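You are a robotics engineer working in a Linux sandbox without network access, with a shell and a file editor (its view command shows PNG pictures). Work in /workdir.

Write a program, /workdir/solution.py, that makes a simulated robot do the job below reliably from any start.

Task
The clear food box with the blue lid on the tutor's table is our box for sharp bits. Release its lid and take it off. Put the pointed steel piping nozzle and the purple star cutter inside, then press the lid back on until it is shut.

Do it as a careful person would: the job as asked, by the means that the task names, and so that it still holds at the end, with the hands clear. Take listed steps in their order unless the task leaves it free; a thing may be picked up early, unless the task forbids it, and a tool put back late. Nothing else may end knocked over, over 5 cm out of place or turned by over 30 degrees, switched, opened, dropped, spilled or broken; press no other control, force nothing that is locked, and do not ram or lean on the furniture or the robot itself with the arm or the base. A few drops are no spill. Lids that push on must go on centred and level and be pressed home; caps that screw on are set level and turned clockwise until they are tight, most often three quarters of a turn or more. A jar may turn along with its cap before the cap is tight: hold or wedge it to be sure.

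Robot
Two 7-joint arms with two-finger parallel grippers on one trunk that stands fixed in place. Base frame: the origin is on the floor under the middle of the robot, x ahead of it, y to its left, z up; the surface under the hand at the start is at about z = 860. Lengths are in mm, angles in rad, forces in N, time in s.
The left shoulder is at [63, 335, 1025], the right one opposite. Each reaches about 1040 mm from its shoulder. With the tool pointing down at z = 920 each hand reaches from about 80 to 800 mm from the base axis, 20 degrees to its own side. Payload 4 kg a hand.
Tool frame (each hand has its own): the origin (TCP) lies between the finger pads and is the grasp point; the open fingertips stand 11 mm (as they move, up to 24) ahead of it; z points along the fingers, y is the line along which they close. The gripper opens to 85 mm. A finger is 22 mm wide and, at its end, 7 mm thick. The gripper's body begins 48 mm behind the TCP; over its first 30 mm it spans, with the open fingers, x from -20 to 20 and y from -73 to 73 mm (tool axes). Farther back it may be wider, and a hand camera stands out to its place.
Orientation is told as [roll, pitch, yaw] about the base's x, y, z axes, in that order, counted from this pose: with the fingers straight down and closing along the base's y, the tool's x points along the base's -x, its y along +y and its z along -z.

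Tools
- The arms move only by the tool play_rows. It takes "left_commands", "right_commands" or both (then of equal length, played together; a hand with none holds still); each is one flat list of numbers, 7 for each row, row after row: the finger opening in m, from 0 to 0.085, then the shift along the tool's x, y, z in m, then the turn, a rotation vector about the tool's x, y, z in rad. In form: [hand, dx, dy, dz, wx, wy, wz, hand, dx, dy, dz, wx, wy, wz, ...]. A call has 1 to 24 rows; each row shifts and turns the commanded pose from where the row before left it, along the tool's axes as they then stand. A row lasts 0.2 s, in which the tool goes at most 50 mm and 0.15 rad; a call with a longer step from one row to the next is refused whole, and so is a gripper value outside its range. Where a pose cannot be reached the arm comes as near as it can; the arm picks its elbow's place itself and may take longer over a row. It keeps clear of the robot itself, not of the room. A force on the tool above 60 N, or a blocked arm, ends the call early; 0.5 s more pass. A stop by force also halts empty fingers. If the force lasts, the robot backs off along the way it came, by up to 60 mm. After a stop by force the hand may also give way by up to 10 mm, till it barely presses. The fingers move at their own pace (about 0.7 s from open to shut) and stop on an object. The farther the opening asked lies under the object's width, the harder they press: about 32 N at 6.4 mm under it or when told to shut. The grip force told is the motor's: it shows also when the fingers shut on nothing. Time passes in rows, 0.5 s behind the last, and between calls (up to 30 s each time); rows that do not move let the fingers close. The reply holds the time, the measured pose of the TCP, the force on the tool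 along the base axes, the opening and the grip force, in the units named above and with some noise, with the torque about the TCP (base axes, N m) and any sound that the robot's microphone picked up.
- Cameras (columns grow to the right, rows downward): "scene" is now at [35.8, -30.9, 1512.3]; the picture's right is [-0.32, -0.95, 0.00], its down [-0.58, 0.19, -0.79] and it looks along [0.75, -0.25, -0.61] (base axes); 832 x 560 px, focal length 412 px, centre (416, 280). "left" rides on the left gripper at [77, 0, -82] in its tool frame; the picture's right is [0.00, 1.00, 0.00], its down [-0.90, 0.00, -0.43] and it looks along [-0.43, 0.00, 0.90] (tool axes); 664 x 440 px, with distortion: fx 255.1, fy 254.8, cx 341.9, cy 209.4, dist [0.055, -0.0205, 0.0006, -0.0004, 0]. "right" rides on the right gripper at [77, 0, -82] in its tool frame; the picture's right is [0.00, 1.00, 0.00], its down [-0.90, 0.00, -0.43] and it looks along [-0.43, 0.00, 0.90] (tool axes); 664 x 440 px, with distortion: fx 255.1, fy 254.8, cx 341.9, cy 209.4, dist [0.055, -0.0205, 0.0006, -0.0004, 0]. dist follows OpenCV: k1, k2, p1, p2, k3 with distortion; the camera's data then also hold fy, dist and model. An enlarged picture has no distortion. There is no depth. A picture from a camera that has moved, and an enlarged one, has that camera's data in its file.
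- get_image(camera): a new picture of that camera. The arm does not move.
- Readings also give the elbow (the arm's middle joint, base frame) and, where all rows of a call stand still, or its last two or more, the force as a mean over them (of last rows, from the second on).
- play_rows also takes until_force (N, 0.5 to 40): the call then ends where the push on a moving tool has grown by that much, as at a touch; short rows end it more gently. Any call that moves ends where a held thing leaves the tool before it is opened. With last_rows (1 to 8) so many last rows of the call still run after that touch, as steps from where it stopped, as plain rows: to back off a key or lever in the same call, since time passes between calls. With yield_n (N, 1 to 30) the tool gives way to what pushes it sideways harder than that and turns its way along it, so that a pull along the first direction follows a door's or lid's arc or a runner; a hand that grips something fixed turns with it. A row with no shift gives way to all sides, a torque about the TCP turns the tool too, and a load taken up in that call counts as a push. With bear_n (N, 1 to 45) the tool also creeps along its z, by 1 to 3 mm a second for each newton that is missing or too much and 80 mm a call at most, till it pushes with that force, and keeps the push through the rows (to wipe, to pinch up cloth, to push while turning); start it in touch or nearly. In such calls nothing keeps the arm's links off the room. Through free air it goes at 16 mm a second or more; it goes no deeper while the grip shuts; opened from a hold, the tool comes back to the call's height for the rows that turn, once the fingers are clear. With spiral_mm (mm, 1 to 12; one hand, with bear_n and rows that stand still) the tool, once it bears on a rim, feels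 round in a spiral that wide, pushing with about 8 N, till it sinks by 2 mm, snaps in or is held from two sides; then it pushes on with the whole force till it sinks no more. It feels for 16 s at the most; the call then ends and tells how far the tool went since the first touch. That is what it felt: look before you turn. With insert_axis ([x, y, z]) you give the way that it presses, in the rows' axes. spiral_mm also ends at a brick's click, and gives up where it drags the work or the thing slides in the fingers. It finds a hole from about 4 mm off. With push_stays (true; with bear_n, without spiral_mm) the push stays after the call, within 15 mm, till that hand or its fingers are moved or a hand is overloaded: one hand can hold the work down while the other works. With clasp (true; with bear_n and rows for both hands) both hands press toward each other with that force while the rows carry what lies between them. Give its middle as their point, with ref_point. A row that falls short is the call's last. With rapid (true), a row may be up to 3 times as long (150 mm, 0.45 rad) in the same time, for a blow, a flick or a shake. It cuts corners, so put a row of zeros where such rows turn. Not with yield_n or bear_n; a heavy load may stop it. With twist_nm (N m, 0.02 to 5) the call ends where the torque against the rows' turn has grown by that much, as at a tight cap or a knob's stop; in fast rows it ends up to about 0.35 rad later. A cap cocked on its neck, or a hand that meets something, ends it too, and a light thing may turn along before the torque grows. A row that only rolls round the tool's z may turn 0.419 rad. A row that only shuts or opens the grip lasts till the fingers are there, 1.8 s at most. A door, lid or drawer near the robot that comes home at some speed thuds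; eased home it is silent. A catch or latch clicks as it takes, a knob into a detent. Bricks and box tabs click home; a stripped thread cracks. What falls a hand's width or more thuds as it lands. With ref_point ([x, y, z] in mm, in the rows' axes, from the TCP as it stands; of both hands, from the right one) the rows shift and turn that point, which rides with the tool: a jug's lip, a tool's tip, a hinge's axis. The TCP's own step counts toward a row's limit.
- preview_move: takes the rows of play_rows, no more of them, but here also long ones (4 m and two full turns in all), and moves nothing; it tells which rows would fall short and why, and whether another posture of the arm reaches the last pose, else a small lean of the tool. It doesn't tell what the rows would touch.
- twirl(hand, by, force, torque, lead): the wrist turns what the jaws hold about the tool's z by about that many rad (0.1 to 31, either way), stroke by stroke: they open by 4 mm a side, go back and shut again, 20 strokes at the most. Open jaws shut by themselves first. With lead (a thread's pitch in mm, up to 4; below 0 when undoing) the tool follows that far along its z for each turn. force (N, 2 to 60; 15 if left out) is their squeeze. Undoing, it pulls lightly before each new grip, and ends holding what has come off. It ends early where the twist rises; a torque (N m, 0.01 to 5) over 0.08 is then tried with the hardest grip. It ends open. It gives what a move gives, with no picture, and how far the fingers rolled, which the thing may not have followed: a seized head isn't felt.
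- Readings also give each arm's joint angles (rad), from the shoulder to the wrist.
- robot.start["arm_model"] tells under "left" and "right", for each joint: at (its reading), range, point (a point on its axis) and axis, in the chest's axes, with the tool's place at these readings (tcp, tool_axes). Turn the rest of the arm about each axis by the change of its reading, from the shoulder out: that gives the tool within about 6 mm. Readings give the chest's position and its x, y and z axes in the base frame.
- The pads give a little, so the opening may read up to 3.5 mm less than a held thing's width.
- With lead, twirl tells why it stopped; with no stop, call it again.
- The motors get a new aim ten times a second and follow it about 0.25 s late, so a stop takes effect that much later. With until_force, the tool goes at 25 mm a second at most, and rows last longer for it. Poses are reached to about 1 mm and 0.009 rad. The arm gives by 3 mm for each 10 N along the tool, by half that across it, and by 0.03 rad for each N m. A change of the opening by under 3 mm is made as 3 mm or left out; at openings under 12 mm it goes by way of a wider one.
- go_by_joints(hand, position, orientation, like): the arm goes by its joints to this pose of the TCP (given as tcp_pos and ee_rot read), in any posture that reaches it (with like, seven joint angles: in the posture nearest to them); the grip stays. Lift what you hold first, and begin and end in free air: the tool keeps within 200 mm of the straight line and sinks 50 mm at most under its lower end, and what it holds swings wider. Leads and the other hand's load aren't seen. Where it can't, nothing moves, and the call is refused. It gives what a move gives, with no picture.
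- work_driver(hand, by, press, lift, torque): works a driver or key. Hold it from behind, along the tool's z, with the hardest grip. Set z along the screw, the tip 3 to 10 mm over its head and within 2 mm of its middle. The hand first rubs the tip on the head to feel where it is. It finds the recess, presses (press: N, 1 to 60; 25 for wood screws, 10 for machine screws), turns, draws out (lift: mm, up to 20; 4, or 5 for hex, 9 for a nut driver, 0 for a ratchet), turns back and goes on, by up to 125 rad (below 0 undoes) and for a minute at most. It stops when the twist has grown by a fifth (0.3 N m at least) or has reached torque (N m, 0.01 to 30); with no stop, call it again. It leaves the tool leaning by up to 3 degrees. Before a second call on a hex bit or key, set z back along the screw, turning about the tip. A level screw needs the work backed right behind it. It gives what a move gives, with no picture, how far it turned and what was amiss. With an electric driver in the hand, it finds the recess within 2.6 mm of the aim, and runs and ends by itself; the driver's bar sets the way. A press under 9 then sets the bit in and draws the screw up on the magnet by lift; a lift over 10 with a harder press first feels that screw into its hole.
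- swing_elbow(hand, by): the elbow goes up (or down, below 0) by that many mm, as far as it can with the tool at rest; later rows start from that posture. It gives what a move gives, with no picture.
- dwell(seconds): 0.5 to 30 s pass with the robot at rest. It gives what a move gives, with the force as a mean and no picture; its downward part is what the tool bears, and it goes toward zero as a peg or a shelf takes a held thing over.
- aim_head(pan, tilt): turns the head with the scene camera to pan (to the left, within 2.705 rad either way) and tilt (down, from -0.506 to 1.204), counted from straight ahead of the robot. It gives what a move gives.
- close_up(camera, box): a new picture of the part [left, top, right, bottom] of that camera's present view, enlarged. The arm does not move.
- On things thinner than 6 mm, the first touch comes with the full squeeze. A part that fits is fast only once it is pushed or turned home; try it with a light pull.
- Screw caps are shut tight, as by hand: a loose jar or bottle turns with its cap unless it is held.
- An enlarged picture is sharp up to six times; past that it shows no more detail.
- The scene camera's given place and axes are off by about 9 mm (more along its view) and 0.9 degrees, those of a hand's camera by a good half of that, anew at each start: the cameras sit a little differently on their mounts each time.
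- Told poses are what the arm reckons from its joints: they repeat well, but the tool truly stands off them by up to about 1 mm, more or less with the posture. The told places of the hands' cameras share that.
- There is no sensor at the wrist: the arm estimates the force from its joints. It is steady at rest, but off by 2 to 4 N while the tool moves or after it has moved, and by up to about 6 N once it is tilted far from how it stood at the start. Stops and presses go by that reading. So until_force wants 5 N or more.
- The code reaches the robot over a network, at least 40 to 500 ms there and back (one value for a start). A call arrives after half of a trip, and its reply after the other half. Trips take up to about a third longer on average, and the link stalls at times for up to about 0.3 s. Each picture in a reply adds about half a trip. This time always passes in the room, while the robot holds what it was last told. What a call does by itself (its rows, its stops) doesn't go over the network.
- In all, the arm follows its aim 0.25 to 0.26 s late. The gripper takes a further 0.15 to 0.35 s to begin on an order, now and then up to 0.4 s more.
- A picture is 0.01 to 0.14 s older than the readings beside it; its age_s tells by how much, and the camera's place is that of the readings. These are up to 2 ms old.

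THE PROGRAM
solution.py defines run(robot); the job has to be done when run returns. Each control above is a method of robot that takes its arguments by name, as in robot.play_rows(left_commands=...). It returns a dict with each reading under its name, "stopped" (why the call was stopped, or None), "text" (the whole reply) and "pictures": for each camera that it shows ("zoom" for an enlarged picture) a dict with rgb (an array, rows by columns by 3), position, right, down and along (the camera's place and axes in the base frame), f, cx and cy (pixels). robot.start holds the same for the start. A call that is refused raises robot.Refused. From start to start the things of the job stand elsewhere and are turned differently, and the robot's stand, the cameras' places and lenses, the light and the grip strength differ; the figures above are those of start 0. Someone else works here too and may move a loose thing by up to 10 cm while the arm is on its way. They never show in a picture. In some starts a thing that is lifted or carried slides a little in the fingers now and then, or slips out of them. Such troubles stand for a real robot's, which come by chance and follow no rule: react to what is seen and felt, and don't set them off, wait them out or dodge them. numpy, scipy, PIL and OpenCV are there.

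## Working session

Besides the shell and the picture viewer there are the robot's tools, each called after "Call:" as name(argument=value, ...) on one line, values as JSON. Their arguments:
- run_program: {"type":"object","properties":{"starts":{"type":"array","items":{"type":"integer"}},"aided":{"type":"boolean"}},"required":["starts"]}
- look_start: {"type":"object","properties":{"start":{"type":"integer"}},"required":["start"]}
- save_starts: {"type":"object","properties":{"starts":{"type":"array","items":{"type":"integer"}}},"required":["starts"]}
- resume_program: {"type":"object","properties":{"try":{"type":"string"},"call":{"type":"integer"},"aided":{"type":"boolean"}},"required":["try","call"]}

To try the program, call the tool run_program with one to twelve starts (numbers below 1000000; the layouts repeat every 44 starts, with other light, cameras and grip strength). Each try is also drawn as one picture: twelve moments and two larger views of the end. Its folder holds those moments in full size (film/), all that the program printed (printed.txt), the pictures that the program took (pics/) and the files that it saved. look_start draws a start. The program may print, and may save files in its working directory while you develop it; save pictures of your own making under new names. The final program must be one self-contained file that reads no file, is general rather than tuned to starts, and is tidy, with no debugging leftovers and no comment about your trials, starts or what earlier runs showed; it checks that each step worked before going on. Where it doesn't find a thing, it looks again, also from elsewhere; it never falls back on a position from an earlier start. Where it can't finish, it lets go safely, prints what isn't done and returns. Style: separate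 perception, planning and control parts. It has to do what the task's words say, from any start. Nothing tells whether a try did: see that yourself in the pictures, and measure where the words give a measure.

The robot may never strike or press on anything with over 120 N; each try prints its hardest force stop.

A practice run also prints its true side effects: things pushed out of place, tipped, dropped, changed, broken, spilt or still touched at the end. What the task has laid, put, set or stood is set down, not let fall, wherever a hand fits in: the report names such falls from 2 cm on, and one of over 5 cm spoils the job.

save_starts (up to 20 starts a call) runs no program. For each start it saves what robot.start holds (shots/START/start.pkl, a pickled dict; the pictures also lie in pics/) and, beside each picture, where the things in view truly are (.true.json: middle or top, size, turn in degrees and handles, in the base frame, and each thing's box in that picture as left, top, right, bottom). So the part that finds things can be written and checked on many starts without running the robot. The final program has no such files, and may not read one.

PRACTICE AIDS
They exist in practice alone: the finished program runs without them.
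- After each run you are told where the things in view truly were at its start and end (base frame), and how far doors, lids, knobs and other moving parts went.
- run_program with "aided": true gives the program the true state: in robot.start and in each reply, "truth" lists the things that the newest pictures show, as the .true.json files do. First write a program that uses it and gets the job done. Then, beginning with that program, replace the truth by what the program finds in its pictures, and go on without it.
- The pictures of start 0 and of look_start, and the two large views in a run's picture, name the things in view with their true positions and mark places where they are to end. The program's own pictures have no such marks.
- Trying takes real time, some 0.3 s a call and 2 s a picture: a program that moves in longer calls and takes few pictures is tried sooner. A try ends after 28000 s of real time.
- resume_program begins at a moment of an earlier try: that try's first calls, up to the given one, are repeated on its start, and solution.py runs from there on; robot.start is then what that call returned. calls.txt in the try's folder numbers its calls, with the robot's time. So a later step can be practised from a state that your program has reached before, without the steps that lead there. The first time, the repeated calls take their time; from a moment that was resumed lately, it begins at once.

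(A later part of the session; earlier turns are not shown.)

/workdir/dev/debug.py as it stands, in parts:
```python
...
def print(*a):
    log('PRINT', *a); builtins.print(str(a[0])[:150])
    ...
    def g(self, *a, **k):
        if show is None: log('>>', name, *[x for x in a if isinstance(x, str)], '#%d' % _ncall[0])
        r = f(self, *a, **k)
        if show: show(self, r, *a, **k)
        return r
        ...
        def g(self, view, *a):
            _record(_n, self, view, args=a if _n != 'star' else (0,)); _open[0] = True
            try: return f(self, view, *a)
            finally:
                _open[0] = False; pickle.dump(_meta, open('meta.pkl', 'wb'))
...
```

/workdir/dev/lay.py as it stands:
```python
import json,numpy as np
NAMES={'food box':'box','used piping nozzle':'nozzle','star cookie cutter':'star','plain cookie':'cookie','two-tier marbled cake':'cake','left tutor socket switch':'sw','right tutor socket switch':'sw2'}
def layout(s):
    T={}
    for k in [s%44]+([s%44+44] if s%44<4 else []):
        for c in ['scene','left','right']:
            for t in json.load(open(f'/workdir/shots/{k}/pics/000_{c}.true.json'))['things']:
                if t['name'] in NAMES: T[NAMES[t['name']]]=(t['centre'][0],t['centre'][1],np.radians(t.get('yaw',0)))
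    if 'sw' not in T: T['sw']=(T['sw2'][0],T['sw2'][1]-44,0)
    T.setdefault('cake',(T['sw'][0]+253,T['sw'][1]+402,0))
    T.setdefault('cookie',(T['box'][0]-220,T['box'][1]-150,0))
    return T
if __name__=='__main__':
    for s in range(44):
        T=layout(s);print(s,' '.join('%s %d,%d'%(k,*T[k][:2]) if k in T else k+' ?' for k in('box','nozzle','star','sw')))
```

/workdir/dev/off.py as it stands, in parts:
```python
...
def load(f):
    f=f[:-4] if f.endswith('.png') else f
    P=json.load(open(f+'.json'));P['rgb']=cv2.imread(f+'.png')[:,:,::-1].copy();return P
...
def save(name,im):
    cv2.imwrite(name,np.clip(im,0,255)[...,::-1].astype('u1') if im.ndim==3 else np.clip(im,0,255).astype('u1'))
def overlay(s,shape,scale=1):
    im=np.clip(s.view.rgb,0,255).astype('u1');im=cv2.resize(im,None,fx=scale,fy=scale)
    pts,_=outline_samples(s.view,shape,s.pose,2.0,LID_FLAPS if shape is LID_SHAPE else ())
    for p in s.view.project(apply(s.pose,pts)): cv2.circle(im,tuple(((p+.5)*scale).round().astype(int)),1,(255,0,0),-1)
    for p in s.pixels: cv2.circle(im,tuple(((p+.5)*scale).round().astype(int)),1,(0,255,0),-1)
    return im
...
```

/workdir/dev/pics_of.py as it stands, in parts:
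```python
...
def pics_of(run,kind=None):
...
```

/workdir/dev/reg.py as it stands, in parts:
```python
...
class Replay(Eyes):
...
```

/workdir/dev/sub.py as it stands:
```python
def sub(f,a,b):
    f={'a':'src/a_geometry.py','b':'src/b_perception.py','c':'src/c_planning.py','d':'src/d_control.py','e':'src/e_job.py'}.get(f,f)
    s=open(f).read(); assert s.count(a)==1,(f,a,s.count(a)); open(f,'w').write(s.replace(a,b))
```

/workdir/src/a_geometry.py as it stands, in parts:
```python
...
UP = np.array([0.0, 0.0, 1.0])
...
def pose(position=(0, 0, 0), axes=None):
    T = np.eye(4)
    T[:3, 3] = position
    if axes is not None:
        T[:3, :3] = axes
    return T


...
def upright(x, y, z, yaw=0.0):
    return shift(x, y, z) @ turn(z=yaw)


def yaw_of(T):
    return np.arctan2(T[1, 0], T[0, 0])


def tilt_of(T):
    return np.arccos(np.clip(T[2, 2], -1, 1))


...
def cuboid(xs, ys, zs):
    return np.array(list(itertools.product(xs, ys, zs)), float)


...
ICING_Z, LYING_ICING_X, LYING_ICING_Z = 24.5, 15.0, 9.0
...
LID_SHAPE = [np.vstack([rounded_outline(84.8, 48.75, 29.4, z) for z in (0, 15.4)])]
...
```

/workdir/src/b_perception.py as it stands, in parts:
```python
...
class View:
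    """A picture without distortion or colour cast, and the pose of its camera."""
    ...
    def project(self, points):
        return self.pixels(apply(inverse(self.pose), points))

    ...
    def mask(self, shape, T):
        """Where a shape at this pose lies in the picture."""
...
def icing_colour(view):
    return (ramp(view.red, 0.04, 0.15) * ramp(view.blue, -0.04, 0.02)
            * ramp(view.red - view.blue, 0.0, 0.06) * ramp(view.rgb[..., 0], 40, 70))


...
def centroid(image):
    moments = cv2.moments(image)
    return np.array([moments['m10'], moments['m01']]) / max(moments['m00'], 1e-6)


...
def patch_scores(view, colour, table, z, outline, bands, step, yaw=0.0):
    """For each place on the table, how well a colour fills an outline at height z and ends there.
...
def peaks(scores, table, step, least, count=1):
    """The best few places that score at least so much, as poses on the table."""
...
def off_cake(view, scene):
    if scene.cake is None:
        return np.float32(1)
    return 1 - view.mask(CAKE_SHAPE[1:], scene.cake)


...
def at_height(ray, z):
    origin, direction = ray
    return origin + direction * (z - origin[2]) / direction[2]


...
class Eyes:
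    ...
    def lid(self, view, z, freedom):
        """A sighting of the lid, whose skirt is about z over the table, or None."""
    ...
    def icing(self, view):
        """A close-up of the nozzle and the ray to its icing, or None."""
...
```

```bash
cd /workdir; cat off.py | head -80; cat dev/reg.py | head -80; ls runs/056_start88888/pics | grep png | head -60 | tr '\n' ' '
```

```text
"""reg.py kind out.pkl [glob...]: replay the recorded looks with the present perception"""
from off import *
from pics_of import *
import multiprocessing as mp
class Replay(Eyes):
    def __init__(s,m,zooms):
        s.scene=Scene(**m['scene']); s.mounts={m['camera']:m['mount']}; s.zooms=[View(m['camera'],load(z),m['mount'],s.scene.table) for z in zooms]
    def enlarge(s,view,T,half_sizes):
        px=view.project(apply(T,cuboid(*[(-h,h) for h in half_sizes]))); low,high=px.min(0),px.max(0)
        half=view.size*np.clip(((high-low)/view.size).max()/2,1/12,1/2)
        if half[0]>0.4*view.size[0]: return view
        mag=view.size[0]/2/half[0]
        ok=[z for z in s.zooms if z.shows(T[:3,3]) and np.abs(z.project(T[:3,3])/z.size-0.5).max()<0.42 and 0.6<z.f/view.f/mag<1.6]
        return min(ok,key=lambda z:abs(np.log(z.f/view.f/mag))+np.abs(z.project(T[:3,3])/z.size-0.5).max(),default=view)
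def one(job):
    run,m,w,z=job; e=Replay(m,z); v=View(m['camera'],load(w),m['mount'],e.scene.table); k=m['kind']
    name={'icing':'nozzle'}.get(k,k); tr=m['truth'].get(name); out=dict(run=run,t=round(m['t']),cam=m['camera'],w=w,z=z,truth=tr,err=None,cal=not np.allclose(m['mount'],np.eye(4)))
    args=m['args']
    if k=='lid' and (m['camera']=='scene' or not out['cal']): args=(args[0],ANYHOW)
    r=getattr(e,k)(v,*args)
    tol=10 if k=='lid' and m['camera']=='scene' else 1.5
    if r is None or tr is None or abs(tr[3]-m['t'])>tol: out['found']=r is not None; out['truth']=tr if tr and abs(tr[3]-m['t'])<=tol else None; return out
    out['found']=True; c=np.array(tr[0])
    if k=='lid':
        T=r.pose; out['support']=r.support; out['raw']=(r.pose[2,3],np.degrees(tilt_of(r.pose)))
        if tr[2]<1 and min(abs(c[2]-919),abs(c[2]-878))<1.1: T=on_level(r,round(c[2]-868))
        p=apply(T,np.array([0,0,8.]))
    elif k=='box': p=r[:3,3]+[0,0,30]
    elif k=='star': p=r[0][:3,3]; p[2]=c[2]; out['tipped']=r[1]
    else: p=at_height(r[1],c[2]+3.5); p[2]=c[2]
    out['err']=p-c; return out
if __name__=='__main__':
    cv2.setNumThreads(1)
    kind,dest=sys.argv[1:3]; runs=sorted(sum((glob.glob(g) for g in sys.argv[3:] or ['runs/03[1245]_*']),[]))
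    jobs=[(r,m,w,z) for r in runs for m,w,z in pics_of(r,kind)]
    with mp.Pool(2) as P: R=P.map(one,jobs,8)
    pickle.dump(R,open(dest,'wb'))
    for cam in ('scene','hand'):
        S=[r for r in R if (r['cam']=='scene')==(cam=='scene') and r['cal'] and r['truth']]
        E=np.array([np.linalg.norm(r['err']) for r in S if r['err'] is not None])
        print(kind,cam,len(S),'missed',sum(not r['found'] for r in S),'err pct',np.percentile(E,[50,90,98,100]).round(1))
    print('uncal missed',sum(not r['found'] for r in R if not r['cal']),'of',sum(not r['cal'] for r in R))
000_left.png 000_right.png 000_scene.png 008_scene.png 009_scene.png 010_zoom.png 015_left.png 016_zoom.png 019_left.png 020_zoom.png 022_left.png 025_left.png 033_right.png 034_zoom.png 037_right.png 038_zoom.png 040_right.png 043_right.png 047_scene.png 048_zoom.png 050_scene.png 051_scene.png 052_zoom.png 053_zoom.png 057_left.png 058_zoom.png 060_left.png 067_right.png 068_zoom.png 075_left.png 076_zoom.png 078_left.png 079_zoom.png 083_left.png 084_zoom.png 087_left.png 088_zoom.png 092_left.png 093_zoom.png 095_left.png 096_zoom.png 100_left.png 101_zoom.png 103_left.png 104_zoom.png 109_scene.png 110_zoom.png 111_zoom.png 114_right.png 115_zoom.png 121_left.png 122_zoom.png 125_left.png 126_zoom.png 129_left.png 130_zoom.png 133_left.png 134_zoom.png 137_left.png 138_zoom.png cat: off.py: No such file or directory
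```

```bash
cd /workdir; cat py; cat dev/off.py dev/pics_of.py; cat > /tmp/t1.py <<'E'
from off import *
from pics_of import *
from reg import Replay
run='runs/056_start88888'
ims=[]
for m,w,z in list(pics_of(run,'icing'))[1:3]:
    e=Replay(m,z); v=View(m['camera'],load(w),m['mount'],e.scene.table)
    near,ray=e.icing(v); print(w,z,at_height(ray,884.5))
    place=upright(*at_height(ray,884.5)[:2],860)
    nr, around = (near.mask([cuboid([-half, half], [-half, half], [8, 36])], place) > 0 for half in (18, 30))
    red, blue = (cv2.GaussianBlur(tint, (0, 0), 1) - np.median(tint[around]) for tint in (near.red, near.blue))
    im=near.rgb.astype(np.uint8)[...,::-1].copy()
    cv2.circle(im,tuple(near.project(at_height(ray,884.5)).astype(int)),3,(0,255,0),-1)
    cv2.circle(im,tuple(near.project(np.array([549.5,103,884.5])).astype(int)),3,(255,0,0),-1)
    ims.append(np.hstack([im,np.dstack([nr*80,np.clip(red*600,0,255),255*(nr & (red > 0.04) & (blue > -0.02))]).astype(np.uint8)]))
cv2.imwrite('/tmp/m.png',np.vstack(ims))
E
./py /tmp/t1.py
```

```text
#!/bin/bash
OMP_NUM_THREADS=1 OPENBLAS_NUM_THREADS=1 PYTHONPATH=/workdir/dev:$PYTHONPATH exec python "$@"
import sys,json,glob,pickle,time
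sys.path.insert(0,'/workdir/dev')
for _f in sorted(glob.glob('/workdir/src/[a-z]_*.py')): exec(compile(open(_f).read(),_f,'exec'))
from lay import layout
np.set_printoptions(suppress=True,precision=2,linewidth=170)
def load(f):
    f=f[:-4] if f.endswith('.png') else f
    P=json.load(open(f+'.json'));P['rgb']=cv2.imread(f+'.png')[:,:,::-1].copy();return P
def true_scene(s):
    T=layout(s);u=lambda n,z=0: upright(T[n][0],T[n][1],860+z,T[n][2])
    return Scene(table=upright(T['sw'][0]+253,T['sw'][1]+17,860),box=u('box'),lid=u('box',51),nozzle=u('nozzle'),star=u('star'),cookie=u('cookie'),cake=u('cake'))
def start_of(f): return int(f.split('_start')[1].split('/')[0].split('_')[0])
def save(name,im):
    cv2.imwrite(name,np.clip(im,0,255)[...,::-1].astype('u1') if im.ndim==3 else np.clip(im,0,255).astype('u1'))
def overlay(s,shape,scale=1):
    im=np.clip(s.view.rgb,0,255).astype('u1');im=cv2.resize(im,None,fx=scale,fy=scale)
    pts,_=outline_samples(s.view,shape,s.pose,2.0,LID_FLAPS if shape is LID_SHAPE else ())
    for p in s.view.project(apply(s.pose,pts)): cv2.circle(im,tuple(((p+.5)*scale).round().astype(int)),1,(255,0,0),-1)
    for p in s.pixels: cv2.circle(im,tuple(((p+.5)*scale).round().astype(int)),1,(0,255,0),-1)
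    return im
def mount(*v): return nudge(np.array(v)/[1,1,1,1000,1000,1000])
"""pics_of(run, kind): (meta, wide picture file, [zoom files after it])"""
import glob,json,pickle,numpy as np
def pics_of(run,kind=None):
    fs=sorted(glob.glob(run+'/pics/*.json'),key=lambda f:int(f.split('/')[-1].split('_')[0])); fs=[f for f in fs if '.true' not in f]
    J=[json.load(open(f)) for f in fs]; k=0; last=None; calls=open(run+'/calls.txt').read()
    M=pickle.load(open(run+'/meta.pkl','rb'))
    if M and 'key' in M[0]:
        import cv2,os
        if not os.path.exists(run+'/keys.pkl'): pickle.dump({int(cv2.imread(f[:-5]+'.png').astype(np.int64).sum()):f[:-5]+'.png' for f in fs},open(run+'/keys.pkl','wb'))
        K=pickle.load(open(run+'/keys.pkl','rb'))
    for m in M:
        if 'key' in m:
            if kind in (None,m['kind']) and m['key'] in K: yield m,K[m['key']],[K[z] for z in m['zoom_keys'] if z in K]
            continue
        for i in range(k,len(fs)):
            if m['camera'] in fs[i].split('/')[-1] and np.abs(np.array(J[i]['position'])-m['told'][:3,3]).max()<0.02 and np.abs(np.array(J[i]['along'])-m['told'][:3,2]).max()<1e-3:
                k=i;break
        else: continue
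        z=[]
        for f in fs[k+1:]:
            if 'zoom' not in f: break
            z.append(f[:-5]+'.png')
        if kind in (None,m['kind']): yield m,fs[k][:-5]+'.png',z
runs/056_start88888/pics/075_left.png ['runs/056_start88888/pics/076_zoom.png'] [554.19  98.37 884.5 ]
runs/056_start88888/pics/078_left.png ['runs/056_start88888/pics/079_zoom.png'] [549.4  103.09 884.5 ]
```

View /tmp/m.png

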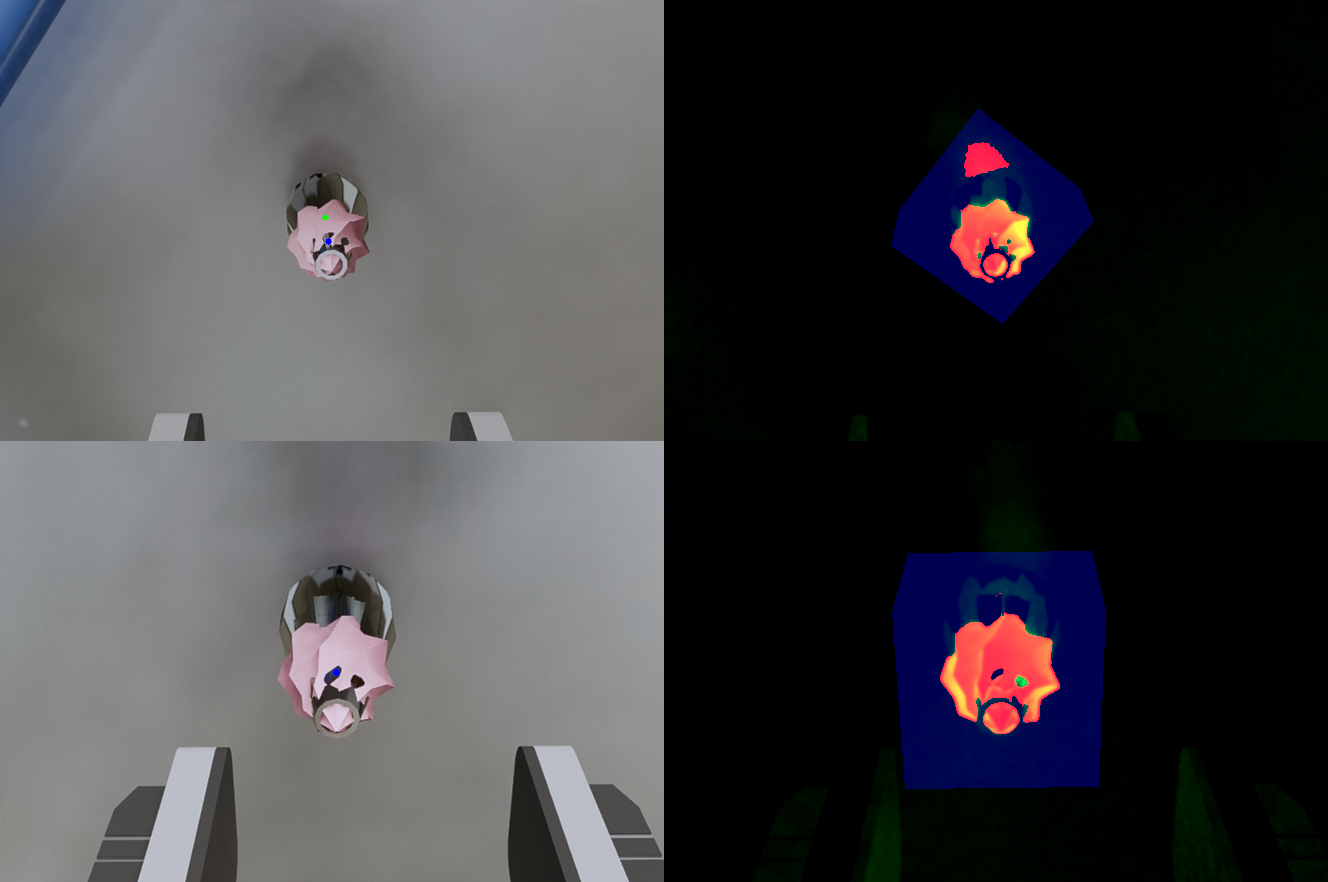

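```bash
cd /workdir; ls -d runs/*/meta.pkl | cut -d_ -f1 | sort | uniq -c | tr '\n' ' '; cat > dev/icing_set.py <<'E'
from off import *
from pics_of import *
from reg import Replay
import multiprocessing as mp
def one(job):
    run,m,w,z=job
    tr=m['truth'].get('nozzle')
    if tr is None or abs(tr[3]-m['t'])>1.5 or np.allclose(m['mount'],np.eye(4)) or tr[0][2]>900: return None
    try:
        e=Replay(m,z); v=View(m['camera'],load(w),m['mount'],e.scene.table)
        r=e.icing(v)
    except Exception as ex: return None
    if r is None: return None
    near,ray=r
    pink = icing_colour(near) * off_cake(near, e.scene)
    scores = patch_scores(near, pink, e.scene.table, 22, (8,) * 3, [(-8, 0), (14, 24)], 2.0)
    place=peaks(scores,e.scene.table,2.0,0.3)[0]
    nr, around = (near.mask([cuboid([-half, half], [-half, half], [8, 36])], place) > 0 for half in (18, 30))
    ys,xs=np.nonzero(around); sl=(slice(ys.min(),ys.max()+1),slice(xs.min(),xs.max()+1))
    return dict(run=run,t=m['t'],cam=m['camera'],file=(z or [w])[0],truth=tr,rgb=near.rgb[sl].astype('u1'),red=near.red[sl].astype('f2'),blue=near.blue[sl].astype('f2'),near=nr[sl],around=around[sl],
                off=np.array([xs.min(),ys.min()]),pose=near.pose,f=near.f,centre=near.centre,place=place,rough=near.project(place[:3,3]+ICING_Z*UP))
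if __name__=='__main__':
    cv2.setNumThreads(1)
    runs=sorted(f[:-9] for f in glob.glob('runs/0[345]*/meta.pkl'))
    jobs=[]
    for r in runs:
        try: jobs+=[(r,m,w,z) for m,w,z in pics_of(r,'icing')]
        except Exception as ex: print(r,ex)
    print(len(jobs))
    with mp.Pool(2) as P: R=[r for r in P.map(one,jobs,8) if r]
    print(len(R)); pickle.dump(R,open('/tmp/icings.pkl','wb'))
E
nproc; time ./py dev/icing_set.py 2>&1 | tail
```

```text
      2 runs/029       2 runs/030       6 runs/031       8 runs/032       6 runs/034      11 runs/035      12 runs/037       3 runs/038      12 runs/039       1 runs/040       8 runs/041      10 runs/042       1 runs/044       4 runs/045       4 runs/046       1 runs/047       1 runs/048       1 runs/049       4 runs/050      12 runs/051      12 runs/052       1 runs/053       3 runs/056 2
runs/045_start89 [Errno 2] No such file or directory: 'runs/045_start89/calls.txt'
867
858
real	3m24.007s
user	4m21.494s
sys	0m15.483s
```

```bash
cd /workdir; cat > /tmp/t2.py <<'E'
from off import *
R=pickle.load(open('/tmp/icings.pkl','rb'))
def hull(mask,r,frac=0.1):
    count, patches, facts, _ = cv2.connectedComponentsWithStats(np.uint8(mask))
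    if count == 1: return r['rough']
    areas = facts[1:, cv2.CC_STAT_AREA]
    outline = cv2.convexHull(cv2.findNonZero(np.uint8(np.r_[False, areas > frac * areas.max()][patches])))
    return centroid(cv2.fillConvexPoly(np.zeros(patches.shape, np.float32), outline, 1.0))+r['off']
def prep(r):
    red, blue = (cv2.GaussianBlur(t.astype('f4'), (0, 0), 1) - np.median(t[r['around']].astype('f4')) for t in (r['red'], r['blue']))
    return red,blue
def old(r):
    red,blue=prep(r); return r['near']&(red>0.04)&(blue>-0.02)
def rel(k):
    def f(r):
        red,blue=prep(r); m=r['near']&(red>0.04)&(blue>-0.02)
        return m&(red>k*np.median(red[m])) if m.any() else m
    return f
def dark(a,b):
    def f(r):
        red,blue=prep(r); g=cv2.GaussianBlur(r['rgb'][...,0].astype('f4'),(0,0),1)
        return r['near']&(red>np.where(g>b*np.median(g[r['around']]),0.04,a))&(blue>-0.02)
    return f
def absd(a,lo,hi):
    def f(r):
        red,blue=prep(r); g=cv2.GaussianBlur(r['rgb'][...,0].astype('f4'),(0,0),1)
        return r['near']&(red>np.interp(g,[lo,hi],[a,0.04]))&(blue>-0.02)
    return f
def err(r,px):
    d=r['pose'][:3,:3]@np.r_[(px-r['centre'])/r['f'],1]; c=np.array(r['truth'][0])
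    return (at_height((r['pose'][:3,3],d),c[2]+3.5)-c)[:2]
if __name__=='__main__':
  S=[r for r in R if r['cam']!='scene' and r['truth'][2]<5]; H=[r for r in R if r['cam']=='scene' and r['truth'][2]<5]
  print(len(S),len(H))
  for name,f in dict(old=old,rel3=rel(.3),rel4=rel(.4),rel5=rel(.5),dark=dark(.1,1.0),dark2=dark(.12,1.0),a1=absd(.1,150,200),a2=absd(.12,140,200),a3=absd(.12,120,180),a4=absd(.14,140,210)).items():
    for X in (S,H):
        E=np.array([np.linalg.norm(err(r,hull(f(r),r))) for r in X])
        print('%6s'%name,np.percentile(E,[50,90,98,100]).round(1),(E>3).sum(),end='   ')
    print()
E
./py /tmp/t2.py
```

```text
419 352
   old [ 1.4  2.4  7.6 19.5] 25      old [ 3.1  6.4  8.1 19.1] 182   
  rel3 [ 1.4  2.3  7.4 19.5] 21     rel3 [ 3.   5.8  7.8 19.1] 168   
  rel4 [ 1.4  2.3  6.  19.2] 19     rel4 [ 3.   5.6  7.6 19.1] 176   
  rel5 [ 1.4  2.5  4.  18.9] 19     rel5 [ 2.8  5.4  7.1 19.4] 148   
  dark [ 1.3  2.2  3.3 19.5] 10     dark [ 2.8  6.   8.2 17.1] 150   
 dark2 [ 1.3  2.2  3.2 19.5] 9    dark2 [ 2.7  5.9  8.1 15.7] 157   
    a1 [ 1.3  2.2  3.4 19.5] 10       a1 [ 2.9  6.1  8.3 18.3] 173   
    a2 [ 1.3  2.2  3.4 19.6] 10       a2 [ 2.9  6.   8.4 17.6] 174   
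    a3 [ 1.3  2.2  3.4 19.5] 10       a3 [ 3.1  6.4  8.4 19.1] 178   
    a4 [ 1.3  2.2  3.3 19.6] 10       a4 [ 2.8  6.   8.2 16.9] 168   
```

```bash
cd /workdir; cat > /tmp/t3.py <<'E'
import sys; sys.path.insert(0,'/tmp')
from t2 import *
S=[r for r in R if r['cam']!='scene' and r['truth'][2]<5]
f=dark(.12,1.0)
E=np.array([np.linalg.norm(err(r,hull(f(r),r))) for r in S]); E0=np.array([np.linalg.norm(err(r,hull(old(r),r))) for r in S])
tiles=[]
idx=list(np.argsort(-E)[:12])+[i for i in np.argsort(-E0) if E[i]<3][:12]
for i in idx:
    r=S[i]; im=r['rgb'][...,::-1].copy(); m=f(r)
    cs=cv2.findContours(np.uint8(m),cv2.RETR_LIST,cv2.CHAIN_APPROX_SIMPLE)[0]; cv2.drawContours(im,cs,-1,(0,255,0),1)
    s=230/max(im.shape[:2]); im=cv2.resize(im,None,fx=s,fy=s); t=np.zeros((232,232,3),'u1'); t[:im.shape[0],:im.shape[1]]=im
    cv2.putText(t,'%s %.1f %.1f'%(r['run'][5:].replace('start',''),E0[i],E[i]),(2,14),0,.5,(0,255,255),1); tiles.append(t); print(r['file'],r['truth'],err(r,hull(f(r),r)))
cv2.imwrite('/tmp/m.png',np.vstack([np.hstack(tiles[k:k+6]) for k in range(0,24,6)]))
E
./py /tmp/t3.py
```

```text
runs/041_start89/pics/116_zoom.png ([830.0, 200.0, 881.0], -59.0, 0, 166) [ 5.26 18.8 ]
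/workdir/runs/037_start35/pics/115_zoom.png ([545.0, -74.0, 881.0], 169.0, 0, 174) [4.6  6.01]
runs/032_start17/pics/118_zoom.png ([627.0, 48.0, 881.0], 86.0, 0, 160) [-3.17  2.71]
runs/035_start28/pics/112_zoom.png ([479.0, 168.0, 881.0], 133.0, 0, 163) [2.86 3.03]
runs/035_start28/pics/116_zoom.png ([479.0, 168.0, 881.0], 133.0, 0, 166) [2.75 2.74]
runs/035_start28/pics/134_zoom.png ([634.0, -124.0, 885.0], 145.0, 0, 193) [3.49 1.4 ]
/workdir/runs/037_start30/pics/117_zoom.png ([403.0, 251.0, 881.0], 33.0, 0, 174) [-2.99 -2.28]
runs/035_start30/pics/113_zoom.png ([403.0, 251.0, 881.0], 33.0, 0, 171) [-3.09 -2.04]
/workdir/runs/037_start30/pics/113_zoom.png ([403.0, 251.0, 881.0], 33.0, 0, 171) [-3.34 -0.59]
runs/034_start21/pics/113_zoom.png ([442.0, -190.0, 881.0], -96.0, 0, 172) [-0.8  -2.89]
runs/038_start43/pics/148_zoom.png ([790.0, 92.0, 881.0], 83.0, 0, 229) [ 2.59 -1.49]
runs/052_start136/pics/116_zoom.png ([757.0, -215.0, 881.0], 13.0, 0, 177) [-0.81  2.74]
runs/056_start88888/pics/142_zoom.png ([549.0, 104.0, 881.0], 86.0, 0, 223) [ 0.46 -1.1 ]
runs/056_start88888/pics/126_zoom.png ([549.0, 104.0, 881.0], 86.0, 0, 198) [ 0.7  -0.92]
runs/056_start88888/pics/150_zoom.png ([549.0, 104.0, 881.0], 86.0, 0, 235) [ 0.42 -0.89]
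runs/056_start88888/pics/134_zoom.png ([549.0, 104.0, 881.0], 86.0, 0, 211) [ 0.53 -0.84]
runs/039_start90/pics/127_zoom.png ([580.0, 285.0, 881.0], 30.0, 0, 214) [-0.05 -0.43]
runs/056_start88888/pics/101_zoom.png ([549.0, 104.0, 881.0], 86.0, 0, 157) [ 0.69 -0.92]
runs/039_start90/pics/143_zoom.png ([580.0, 285.0, 881.0], 30.0, 0, 236) [0.91 0.38]
runs/056_start88888/pics/076_zoom.png ([549.0, 104.0, 881.0], 86.0, 0, 120) [ 0.8  -1.07]
runs/056_start88888/pics/084_zoom.png ([549.0, 104.0, 881.0], 86.0, 0, 132) [ 0.76 -0.73]
runs/039_start90/pics/134_zoom.png ([580.0, 285.0, 881.0], 30.0, 0, 224) [0.97 0.25]
runs/056_start88888/pics/093_zoom.png ([549.0, 104.0, 881.0], 86.0, 0, 146) [ 0.59 -0.91]
runs/039_start90/pics/119_zoom.png ([580.0, 285.0, 881.0], 30.0, 0, 203) [0.72 0.5 ]
```

View /tmp/m.png

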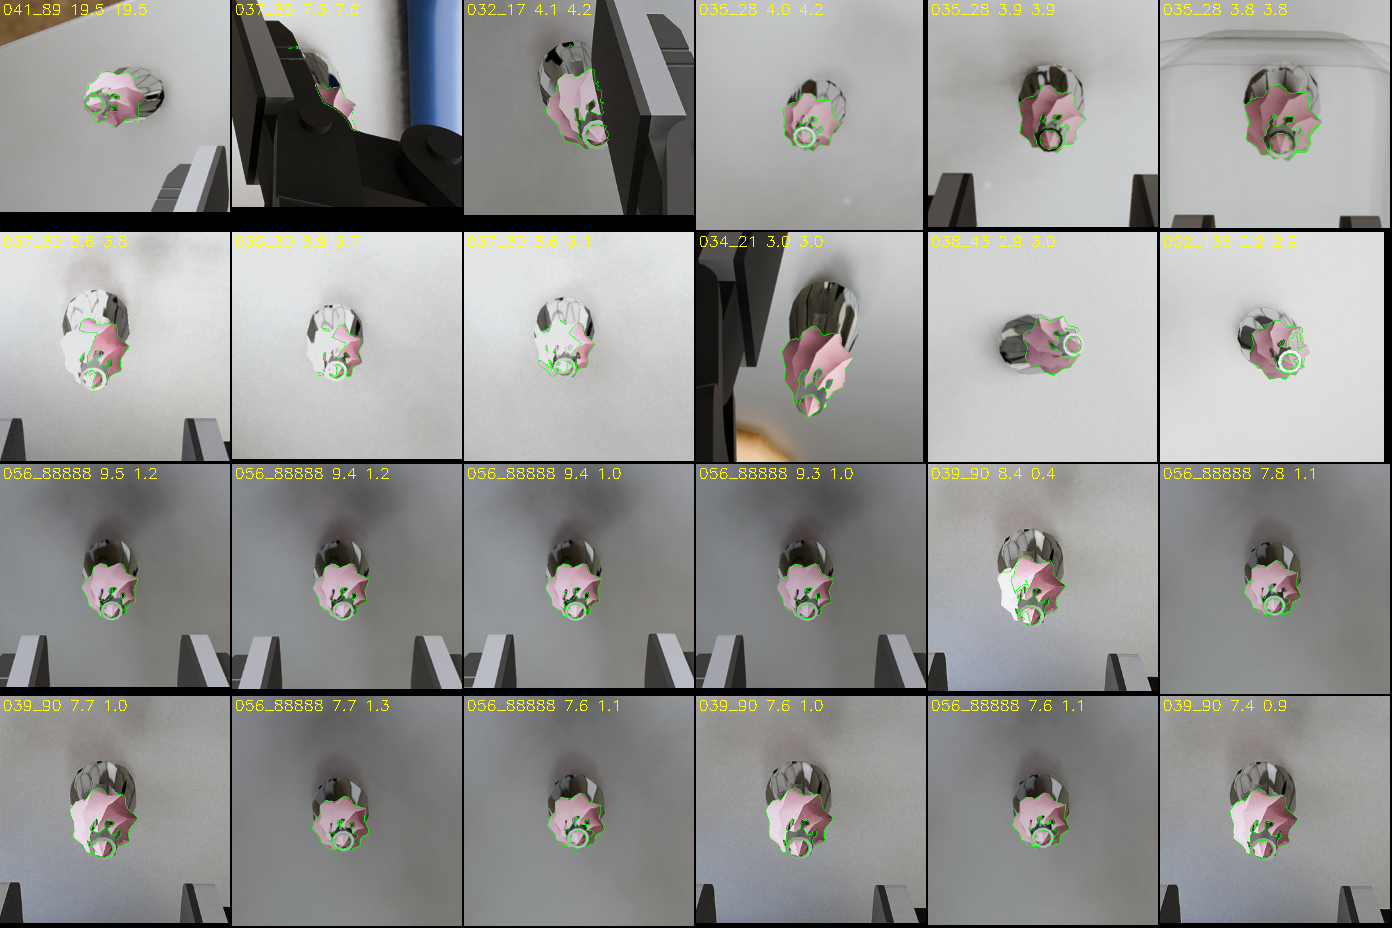

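```bash
cd /workdir; cp -r src src_bak_056; cat > /tmp/e1.py <<'E'
from sub import sub
sub('b','''    """The middle of the icing's outline. Bright light leaves only a trace of its colour."""
    near, around = (view.mask([cuboid([-half, half], [-half, half], [8, 36])], place) > 0 for half in (18, 30))
    red, blue = (cv2.GaussianBlur(tint, (0, 0), 1) - np.median(tint[around]) for tint in (view.red, view.blue))
    count, patches, facts, _ = cv2.connectedComponentsWithStats(np.uint8(near & (red > 0.04) & (blue > -0.02)))
''','''    """The middle of the icing's outline.

    Bright light leaves only a trace of its colour; a trace that is dim is its reflection in the table.
    """
    near, around = (view.mask([cuboid([-half, half], [-half, half], [8, 36])], place) > 0 for half in (18, 30))
    light, red, blue = (cv2.GaussianBlur(image, (0, 0), 1) - np.median(image[around])
                        for image in (view.rgb[..., 0], view.red, view.blue))
    pink = near & (red > np.where(light > 0, 0.04, 0.12)) & (blue > -0.02)
    count, patches, facts, _ = cv2.connectedComponentsWithStats(np.uint8(pink))
''')
E
./py /tmp/e1.py; cat > /tmp/t1.py <<'E'
from off import *
from pics_of import *
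from reg import Replay
run='runs/056_start88888'
ims=[]
L=[x for x in pics_of(run,'lid') if x[0]['camera']=='right'][:6]
for m,w,z in L:
    e=Replay(m,z); v=View(m['camera'],load(w),m['mount'],e.scene.table)
    s=e.lid(v,*m['args']); print(w,z,s.support,s.pose[:3,3],np.degrees([yaw_of(s.pose),tilt_of(s.pose)]))
    ims.append(overlay(s,LID_SHAPE))
save('/tmp/m.png',np.vstack([np.hstack(ims[:2]),np.hstack(ims[2:4]),np.hstack(ims[4:6])]))
E
./py /tmp/t1.py; grep -n "#2[0-9] \|#3[0-5] " runs/056_start88888/log.txt | cut -c1-220
```

```text
runs/056_start88888/pics/033_right.png ['runs/056_start88888/pics/034_zoom.png'] 1.0 [678.67 131.68 924.57] [90.17  0.38]
runs/056_start88888/pics/037_right.png ['runs/056_start88888/pics/038_zoom.png'] 0.9953917050691244 [675.7  121.75 922.44] [90.22  0.69]
runs/056_start88888/pics/040_right.png [] 0.9908256880733946 [676.22 121.77 921.93] [90.25  0.49]
runs/056_start88888/pics/043_right.png [] 0.7579365079365079 [677.64 132.93 921.47] [90.11  7.58]
runs/056_start88888/pics/194_right.png ['runs/056_start88888/pics/195_zoom.png'] 0.7878787878787878 [680.95 128.21 911.  ] [87.67  0.  ]
runs/056_start88888/pics/197_right.png ['runs/056_start88888/pics/198_zoom.png'] 0.7445887445887446 [681.29 128.35 911.  ] [87.9  0. ]
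20:  47.7    #21 go_b l 0  [527.3, 417.8, 1262.2] [0.379, 0.302, -2.171] F [2.1, -1.8, 0.5] M [0.3, 0.18, 0.23] gap 85.3  
21:  50.6    #22 go_b l 0  [358.1, 579.5, 1221.0] [-0.002, 0.143, -2.442] F [0.4, -2.4, 1.7] M [0.42, -0.02, 0.04] gap 85.3  
22:  53.4    #23 go_b r 0  [619.1, -344.4, 1153.0] [0.253, 0.166, -2.77] F [-1.5, -0.1, -0.2] M [-0.05, -0.23, 0.13] gap 85.3  
23:  56.0    #24 go_b r 0  [621.6, 109.2, 1057.8] [0.379, 0.187, -1.745] F [0.5, 0.1, -2.0] M [-0.05, -0.04, 0.09] gap 85.3  
25:  57.0    #25 play r 1  [621.6, 109.2, 1057.7] [0.379, 0.188, -1.747] F [0.3, 0.2, -2.0] M [-0.08, -0.08, 0.09] gap 85.3  
27:  63.0    #28 play r 19  [621.8, 108.7, 1058.0] [-0.382, 0.19, 2.271] F [-0.2, -0.1, -0.8] M [-0.14, -0.01, -0.09] gap 85.3  
29:  65.7    #31 play r 3  [650.8, 116.9, 990.6] [-0.372, 0.185, 2.267] F [-1.1, 0.6, -0.9] M [-0.31, -0.11, -0.12] gap 85.3  
31:  71.3    #33 play r 19  [651.5, 117.3, 987.5] [0.381, 0.192, -1.738] F [-0.6, 0.6, -0.4] M [-0.26, 0.12, -0.02] gap 85.3  
34:  75.0    #35 go_b r 0  [639.9, -356.8, 1124.3] [0.248, 0.169, -2.782] F [-0.4, 1.4, -0.5] M [-0.14, 0.04, -0.1] gap 85.3  
```

View /tmp/m.png

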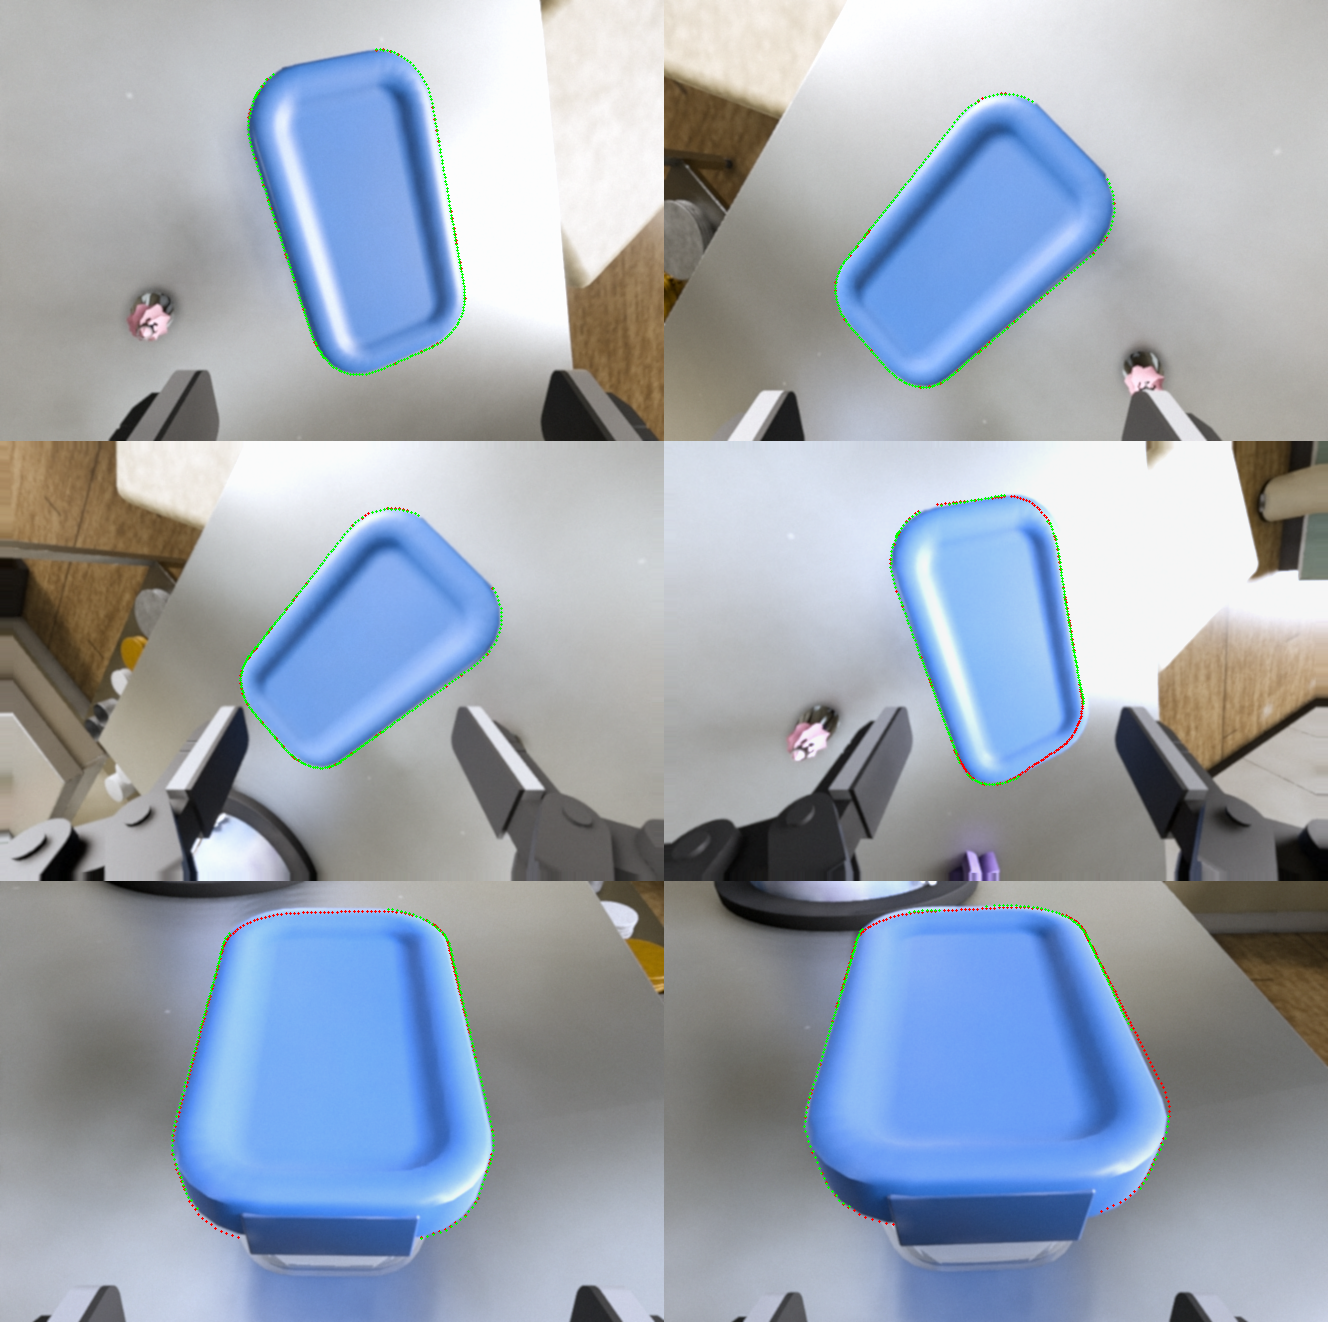

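```bash
cd /workdir; grep -H "=  mount" runs/0[345]*/log.txt | grep -E "\[[0-9.]+, [0-9.]+, [0-9.]+, [0-9.]+\]" | sed -E 's/runs\/([^/]*)\/log.txt.*mount (\[[^]]*\]).*misfit ([0-9.]+) (\[[^]]*\]).*/\3 \1 \2 \4/' | sort -rn | awk 'NR<=25 || NR%20==0'
```

```text
2.97 056_start88888 [-4.3  1.7 12.5  9.7  4.9 55.1] [1.0, 1.0, 0.99, 0.76]
1.80 042_start110 [ -3.2   6.8   1.4   9.7  13.5 -13.5] [1.0, 1.0, 0.9, 1.0]
1.72 046_start110 [ -3.8   7.2   1.5  10.6  16.3 -13.5] [1.0, 1.0, 0.92, 1.0]
0.90 039_start91 [-3.2  5.1 -3.6 14.2 11.7 10.8] [0.95, 0.96, 0.96, 0.98]
0.78 051_start121 [ 0.7  4.5  1.3  3.3 -7.  -3.3] [1.0, 0.89, 1.0, 1.0]
0.76 052_start131 [-2.3  4.3 -5.1  5.2 12.3  7.9] [1.0, 1.0, 1.0, 1.0]
0.69 042_start106 [-0.4  2.4 -1.5 14.6  9.5  0.1] [0.98, 1.0, 1.0, 1.0]
0.69 039_start96 [-0.5 -0.1 -7.3  0.  -5.9  3.3] [1.0, 1.0, 1.0, 1.0]
0.68 052_start131 [0.8 0.4 7.6 8.8 3.  0.9] [0.85, 0.79, 0.97, 1.0]
0.64 041_start104 [-2.4  2.1 -1.9 11.3  7.8  8.5] [1.0, 1.0, 1.0, 1.0]
0.63 051_start123 [ -2.6  -5.4   1.2   3.    5.7 -12.5] [0.97, 0.83, 0.93, 1.0]
0.63 045_start104 [-2.7  2.1 -2.1 11.   8.3  8.4] [1.0, 1.0, 1.0, 1.0]
0.63 045_start104 [-0.6  0.8 -1.3 -1.   5.  -1.6] [0.96, 0.99, 0.98, 0.99]
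0.63 032_start17 [-2.1 -2.4 -8.5  0.   1.7  1.6] [1.0, 1.0, 1.0, 1.0]
0.62 041_start104 [-0.4  1.  -1.4 -0.4  4.8 -1.7] [0.96, 0.98, 0.98, 0.98]
0.62 037_start43 [-3.  -1.7  1.6  2.7 -9.5  3.2] [1.0, 0.82, 1.0, 1.0]
0.60 052_start134 [ 1.1 -1.6 -0.8 -4.3 -6.1  4. ] [1.0, 1.0, 1.0, 1.0]
0.60 041_start96 [-0.7 -0.1 -7.3 -0.5 -5.7  2.7] [1.0, 1.0, 1.0, 1.0]
0.58 038_start36 [ 2.2 -0.7 -5.5 -7.7 -2.7  8.9] [1.0, 1.0, 1.0, 1.0]
0.58 035_start25 [ 5.7 -3.1  2.3 -1.1  6.2 -5.3] [1.0, 0.98, 1.0, 0.93]
0.57 042_start105 [ 1.1 -0.2 -3.7  1.9 -3.3  0.6] [1.0, 0.79, 0.99, 1.0]
0.56 050_start115 [  0.6  -5.5  -8.2   3.7  -1.  -14.5] [0.97, 0.85, 1.0, 1.0]
0.56 039_start36 [ 2.2 -0.5 -5.6 -8.  -2.5  8.9] [1.0, 1.0, 1.0, 1.0]
0.56 035_start23 [-2.  -0.9 -3.8  2.7 -5.4  9.8] [0.95, 1.0, 1.0, 0.96]
0.55 038_start43 [-3.  -1.7  1.6  2.6 -9.1  4.1] [0.99, 0.81, 1.0, 1.0]
0.49 037_start36 [ 2.4 -0.6 -5.5 -7.3 -3.3  8.3] [1.0, 1.0, 1.0, 1.0]
0.45 031_start11 [ 0.9  1.3 -5.6 -4.   5.7 -0.7] [1.0, 1.0, 0.99, 0.81]
0.40 031_start5 [-3.1 -5.3 -3.9  2.1 -9.2 14.9] [1.0, 1.0, 1.0, 1.0]
0.37 035_start28 [ 1.  -5.5 -0.7 -0.8  7.4 -5.6] [1.0, 1.0, 1.0, 1.0]
0.34 037_start40 [-0.4 -0.1  9.  -4.2  5.2 -0.2] [1.0, 1.0, 1.0, 1.0]
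0.31 039_start89 [ 0.9 -4.  -7.5 -5.2 12.8 -3.8] [1.0, 1.0, 1.0, 0.94]
0.29 041_start99 [ 0.2 -1.   7.7 -4.  -0.2 -7. ] [1.0, 1.0, 1.0, 1.0]
0.27 046_start108 [ 2.2 -0.5  2.6  3.4  4.   0.9] [1.0, 1.0, 1.0, 1.0]
0.26 035_start25 [ 1.8  3.9 -9.8 -8.3 -3.9 -0.3] [1.0, 1.0, 1.0, 1.0]
0.22 034_start21 [ 2.9  1.5 -5.7  0.1 -3.5 -4.1] [1.0, 1.0, 1.0, 1.0]
```

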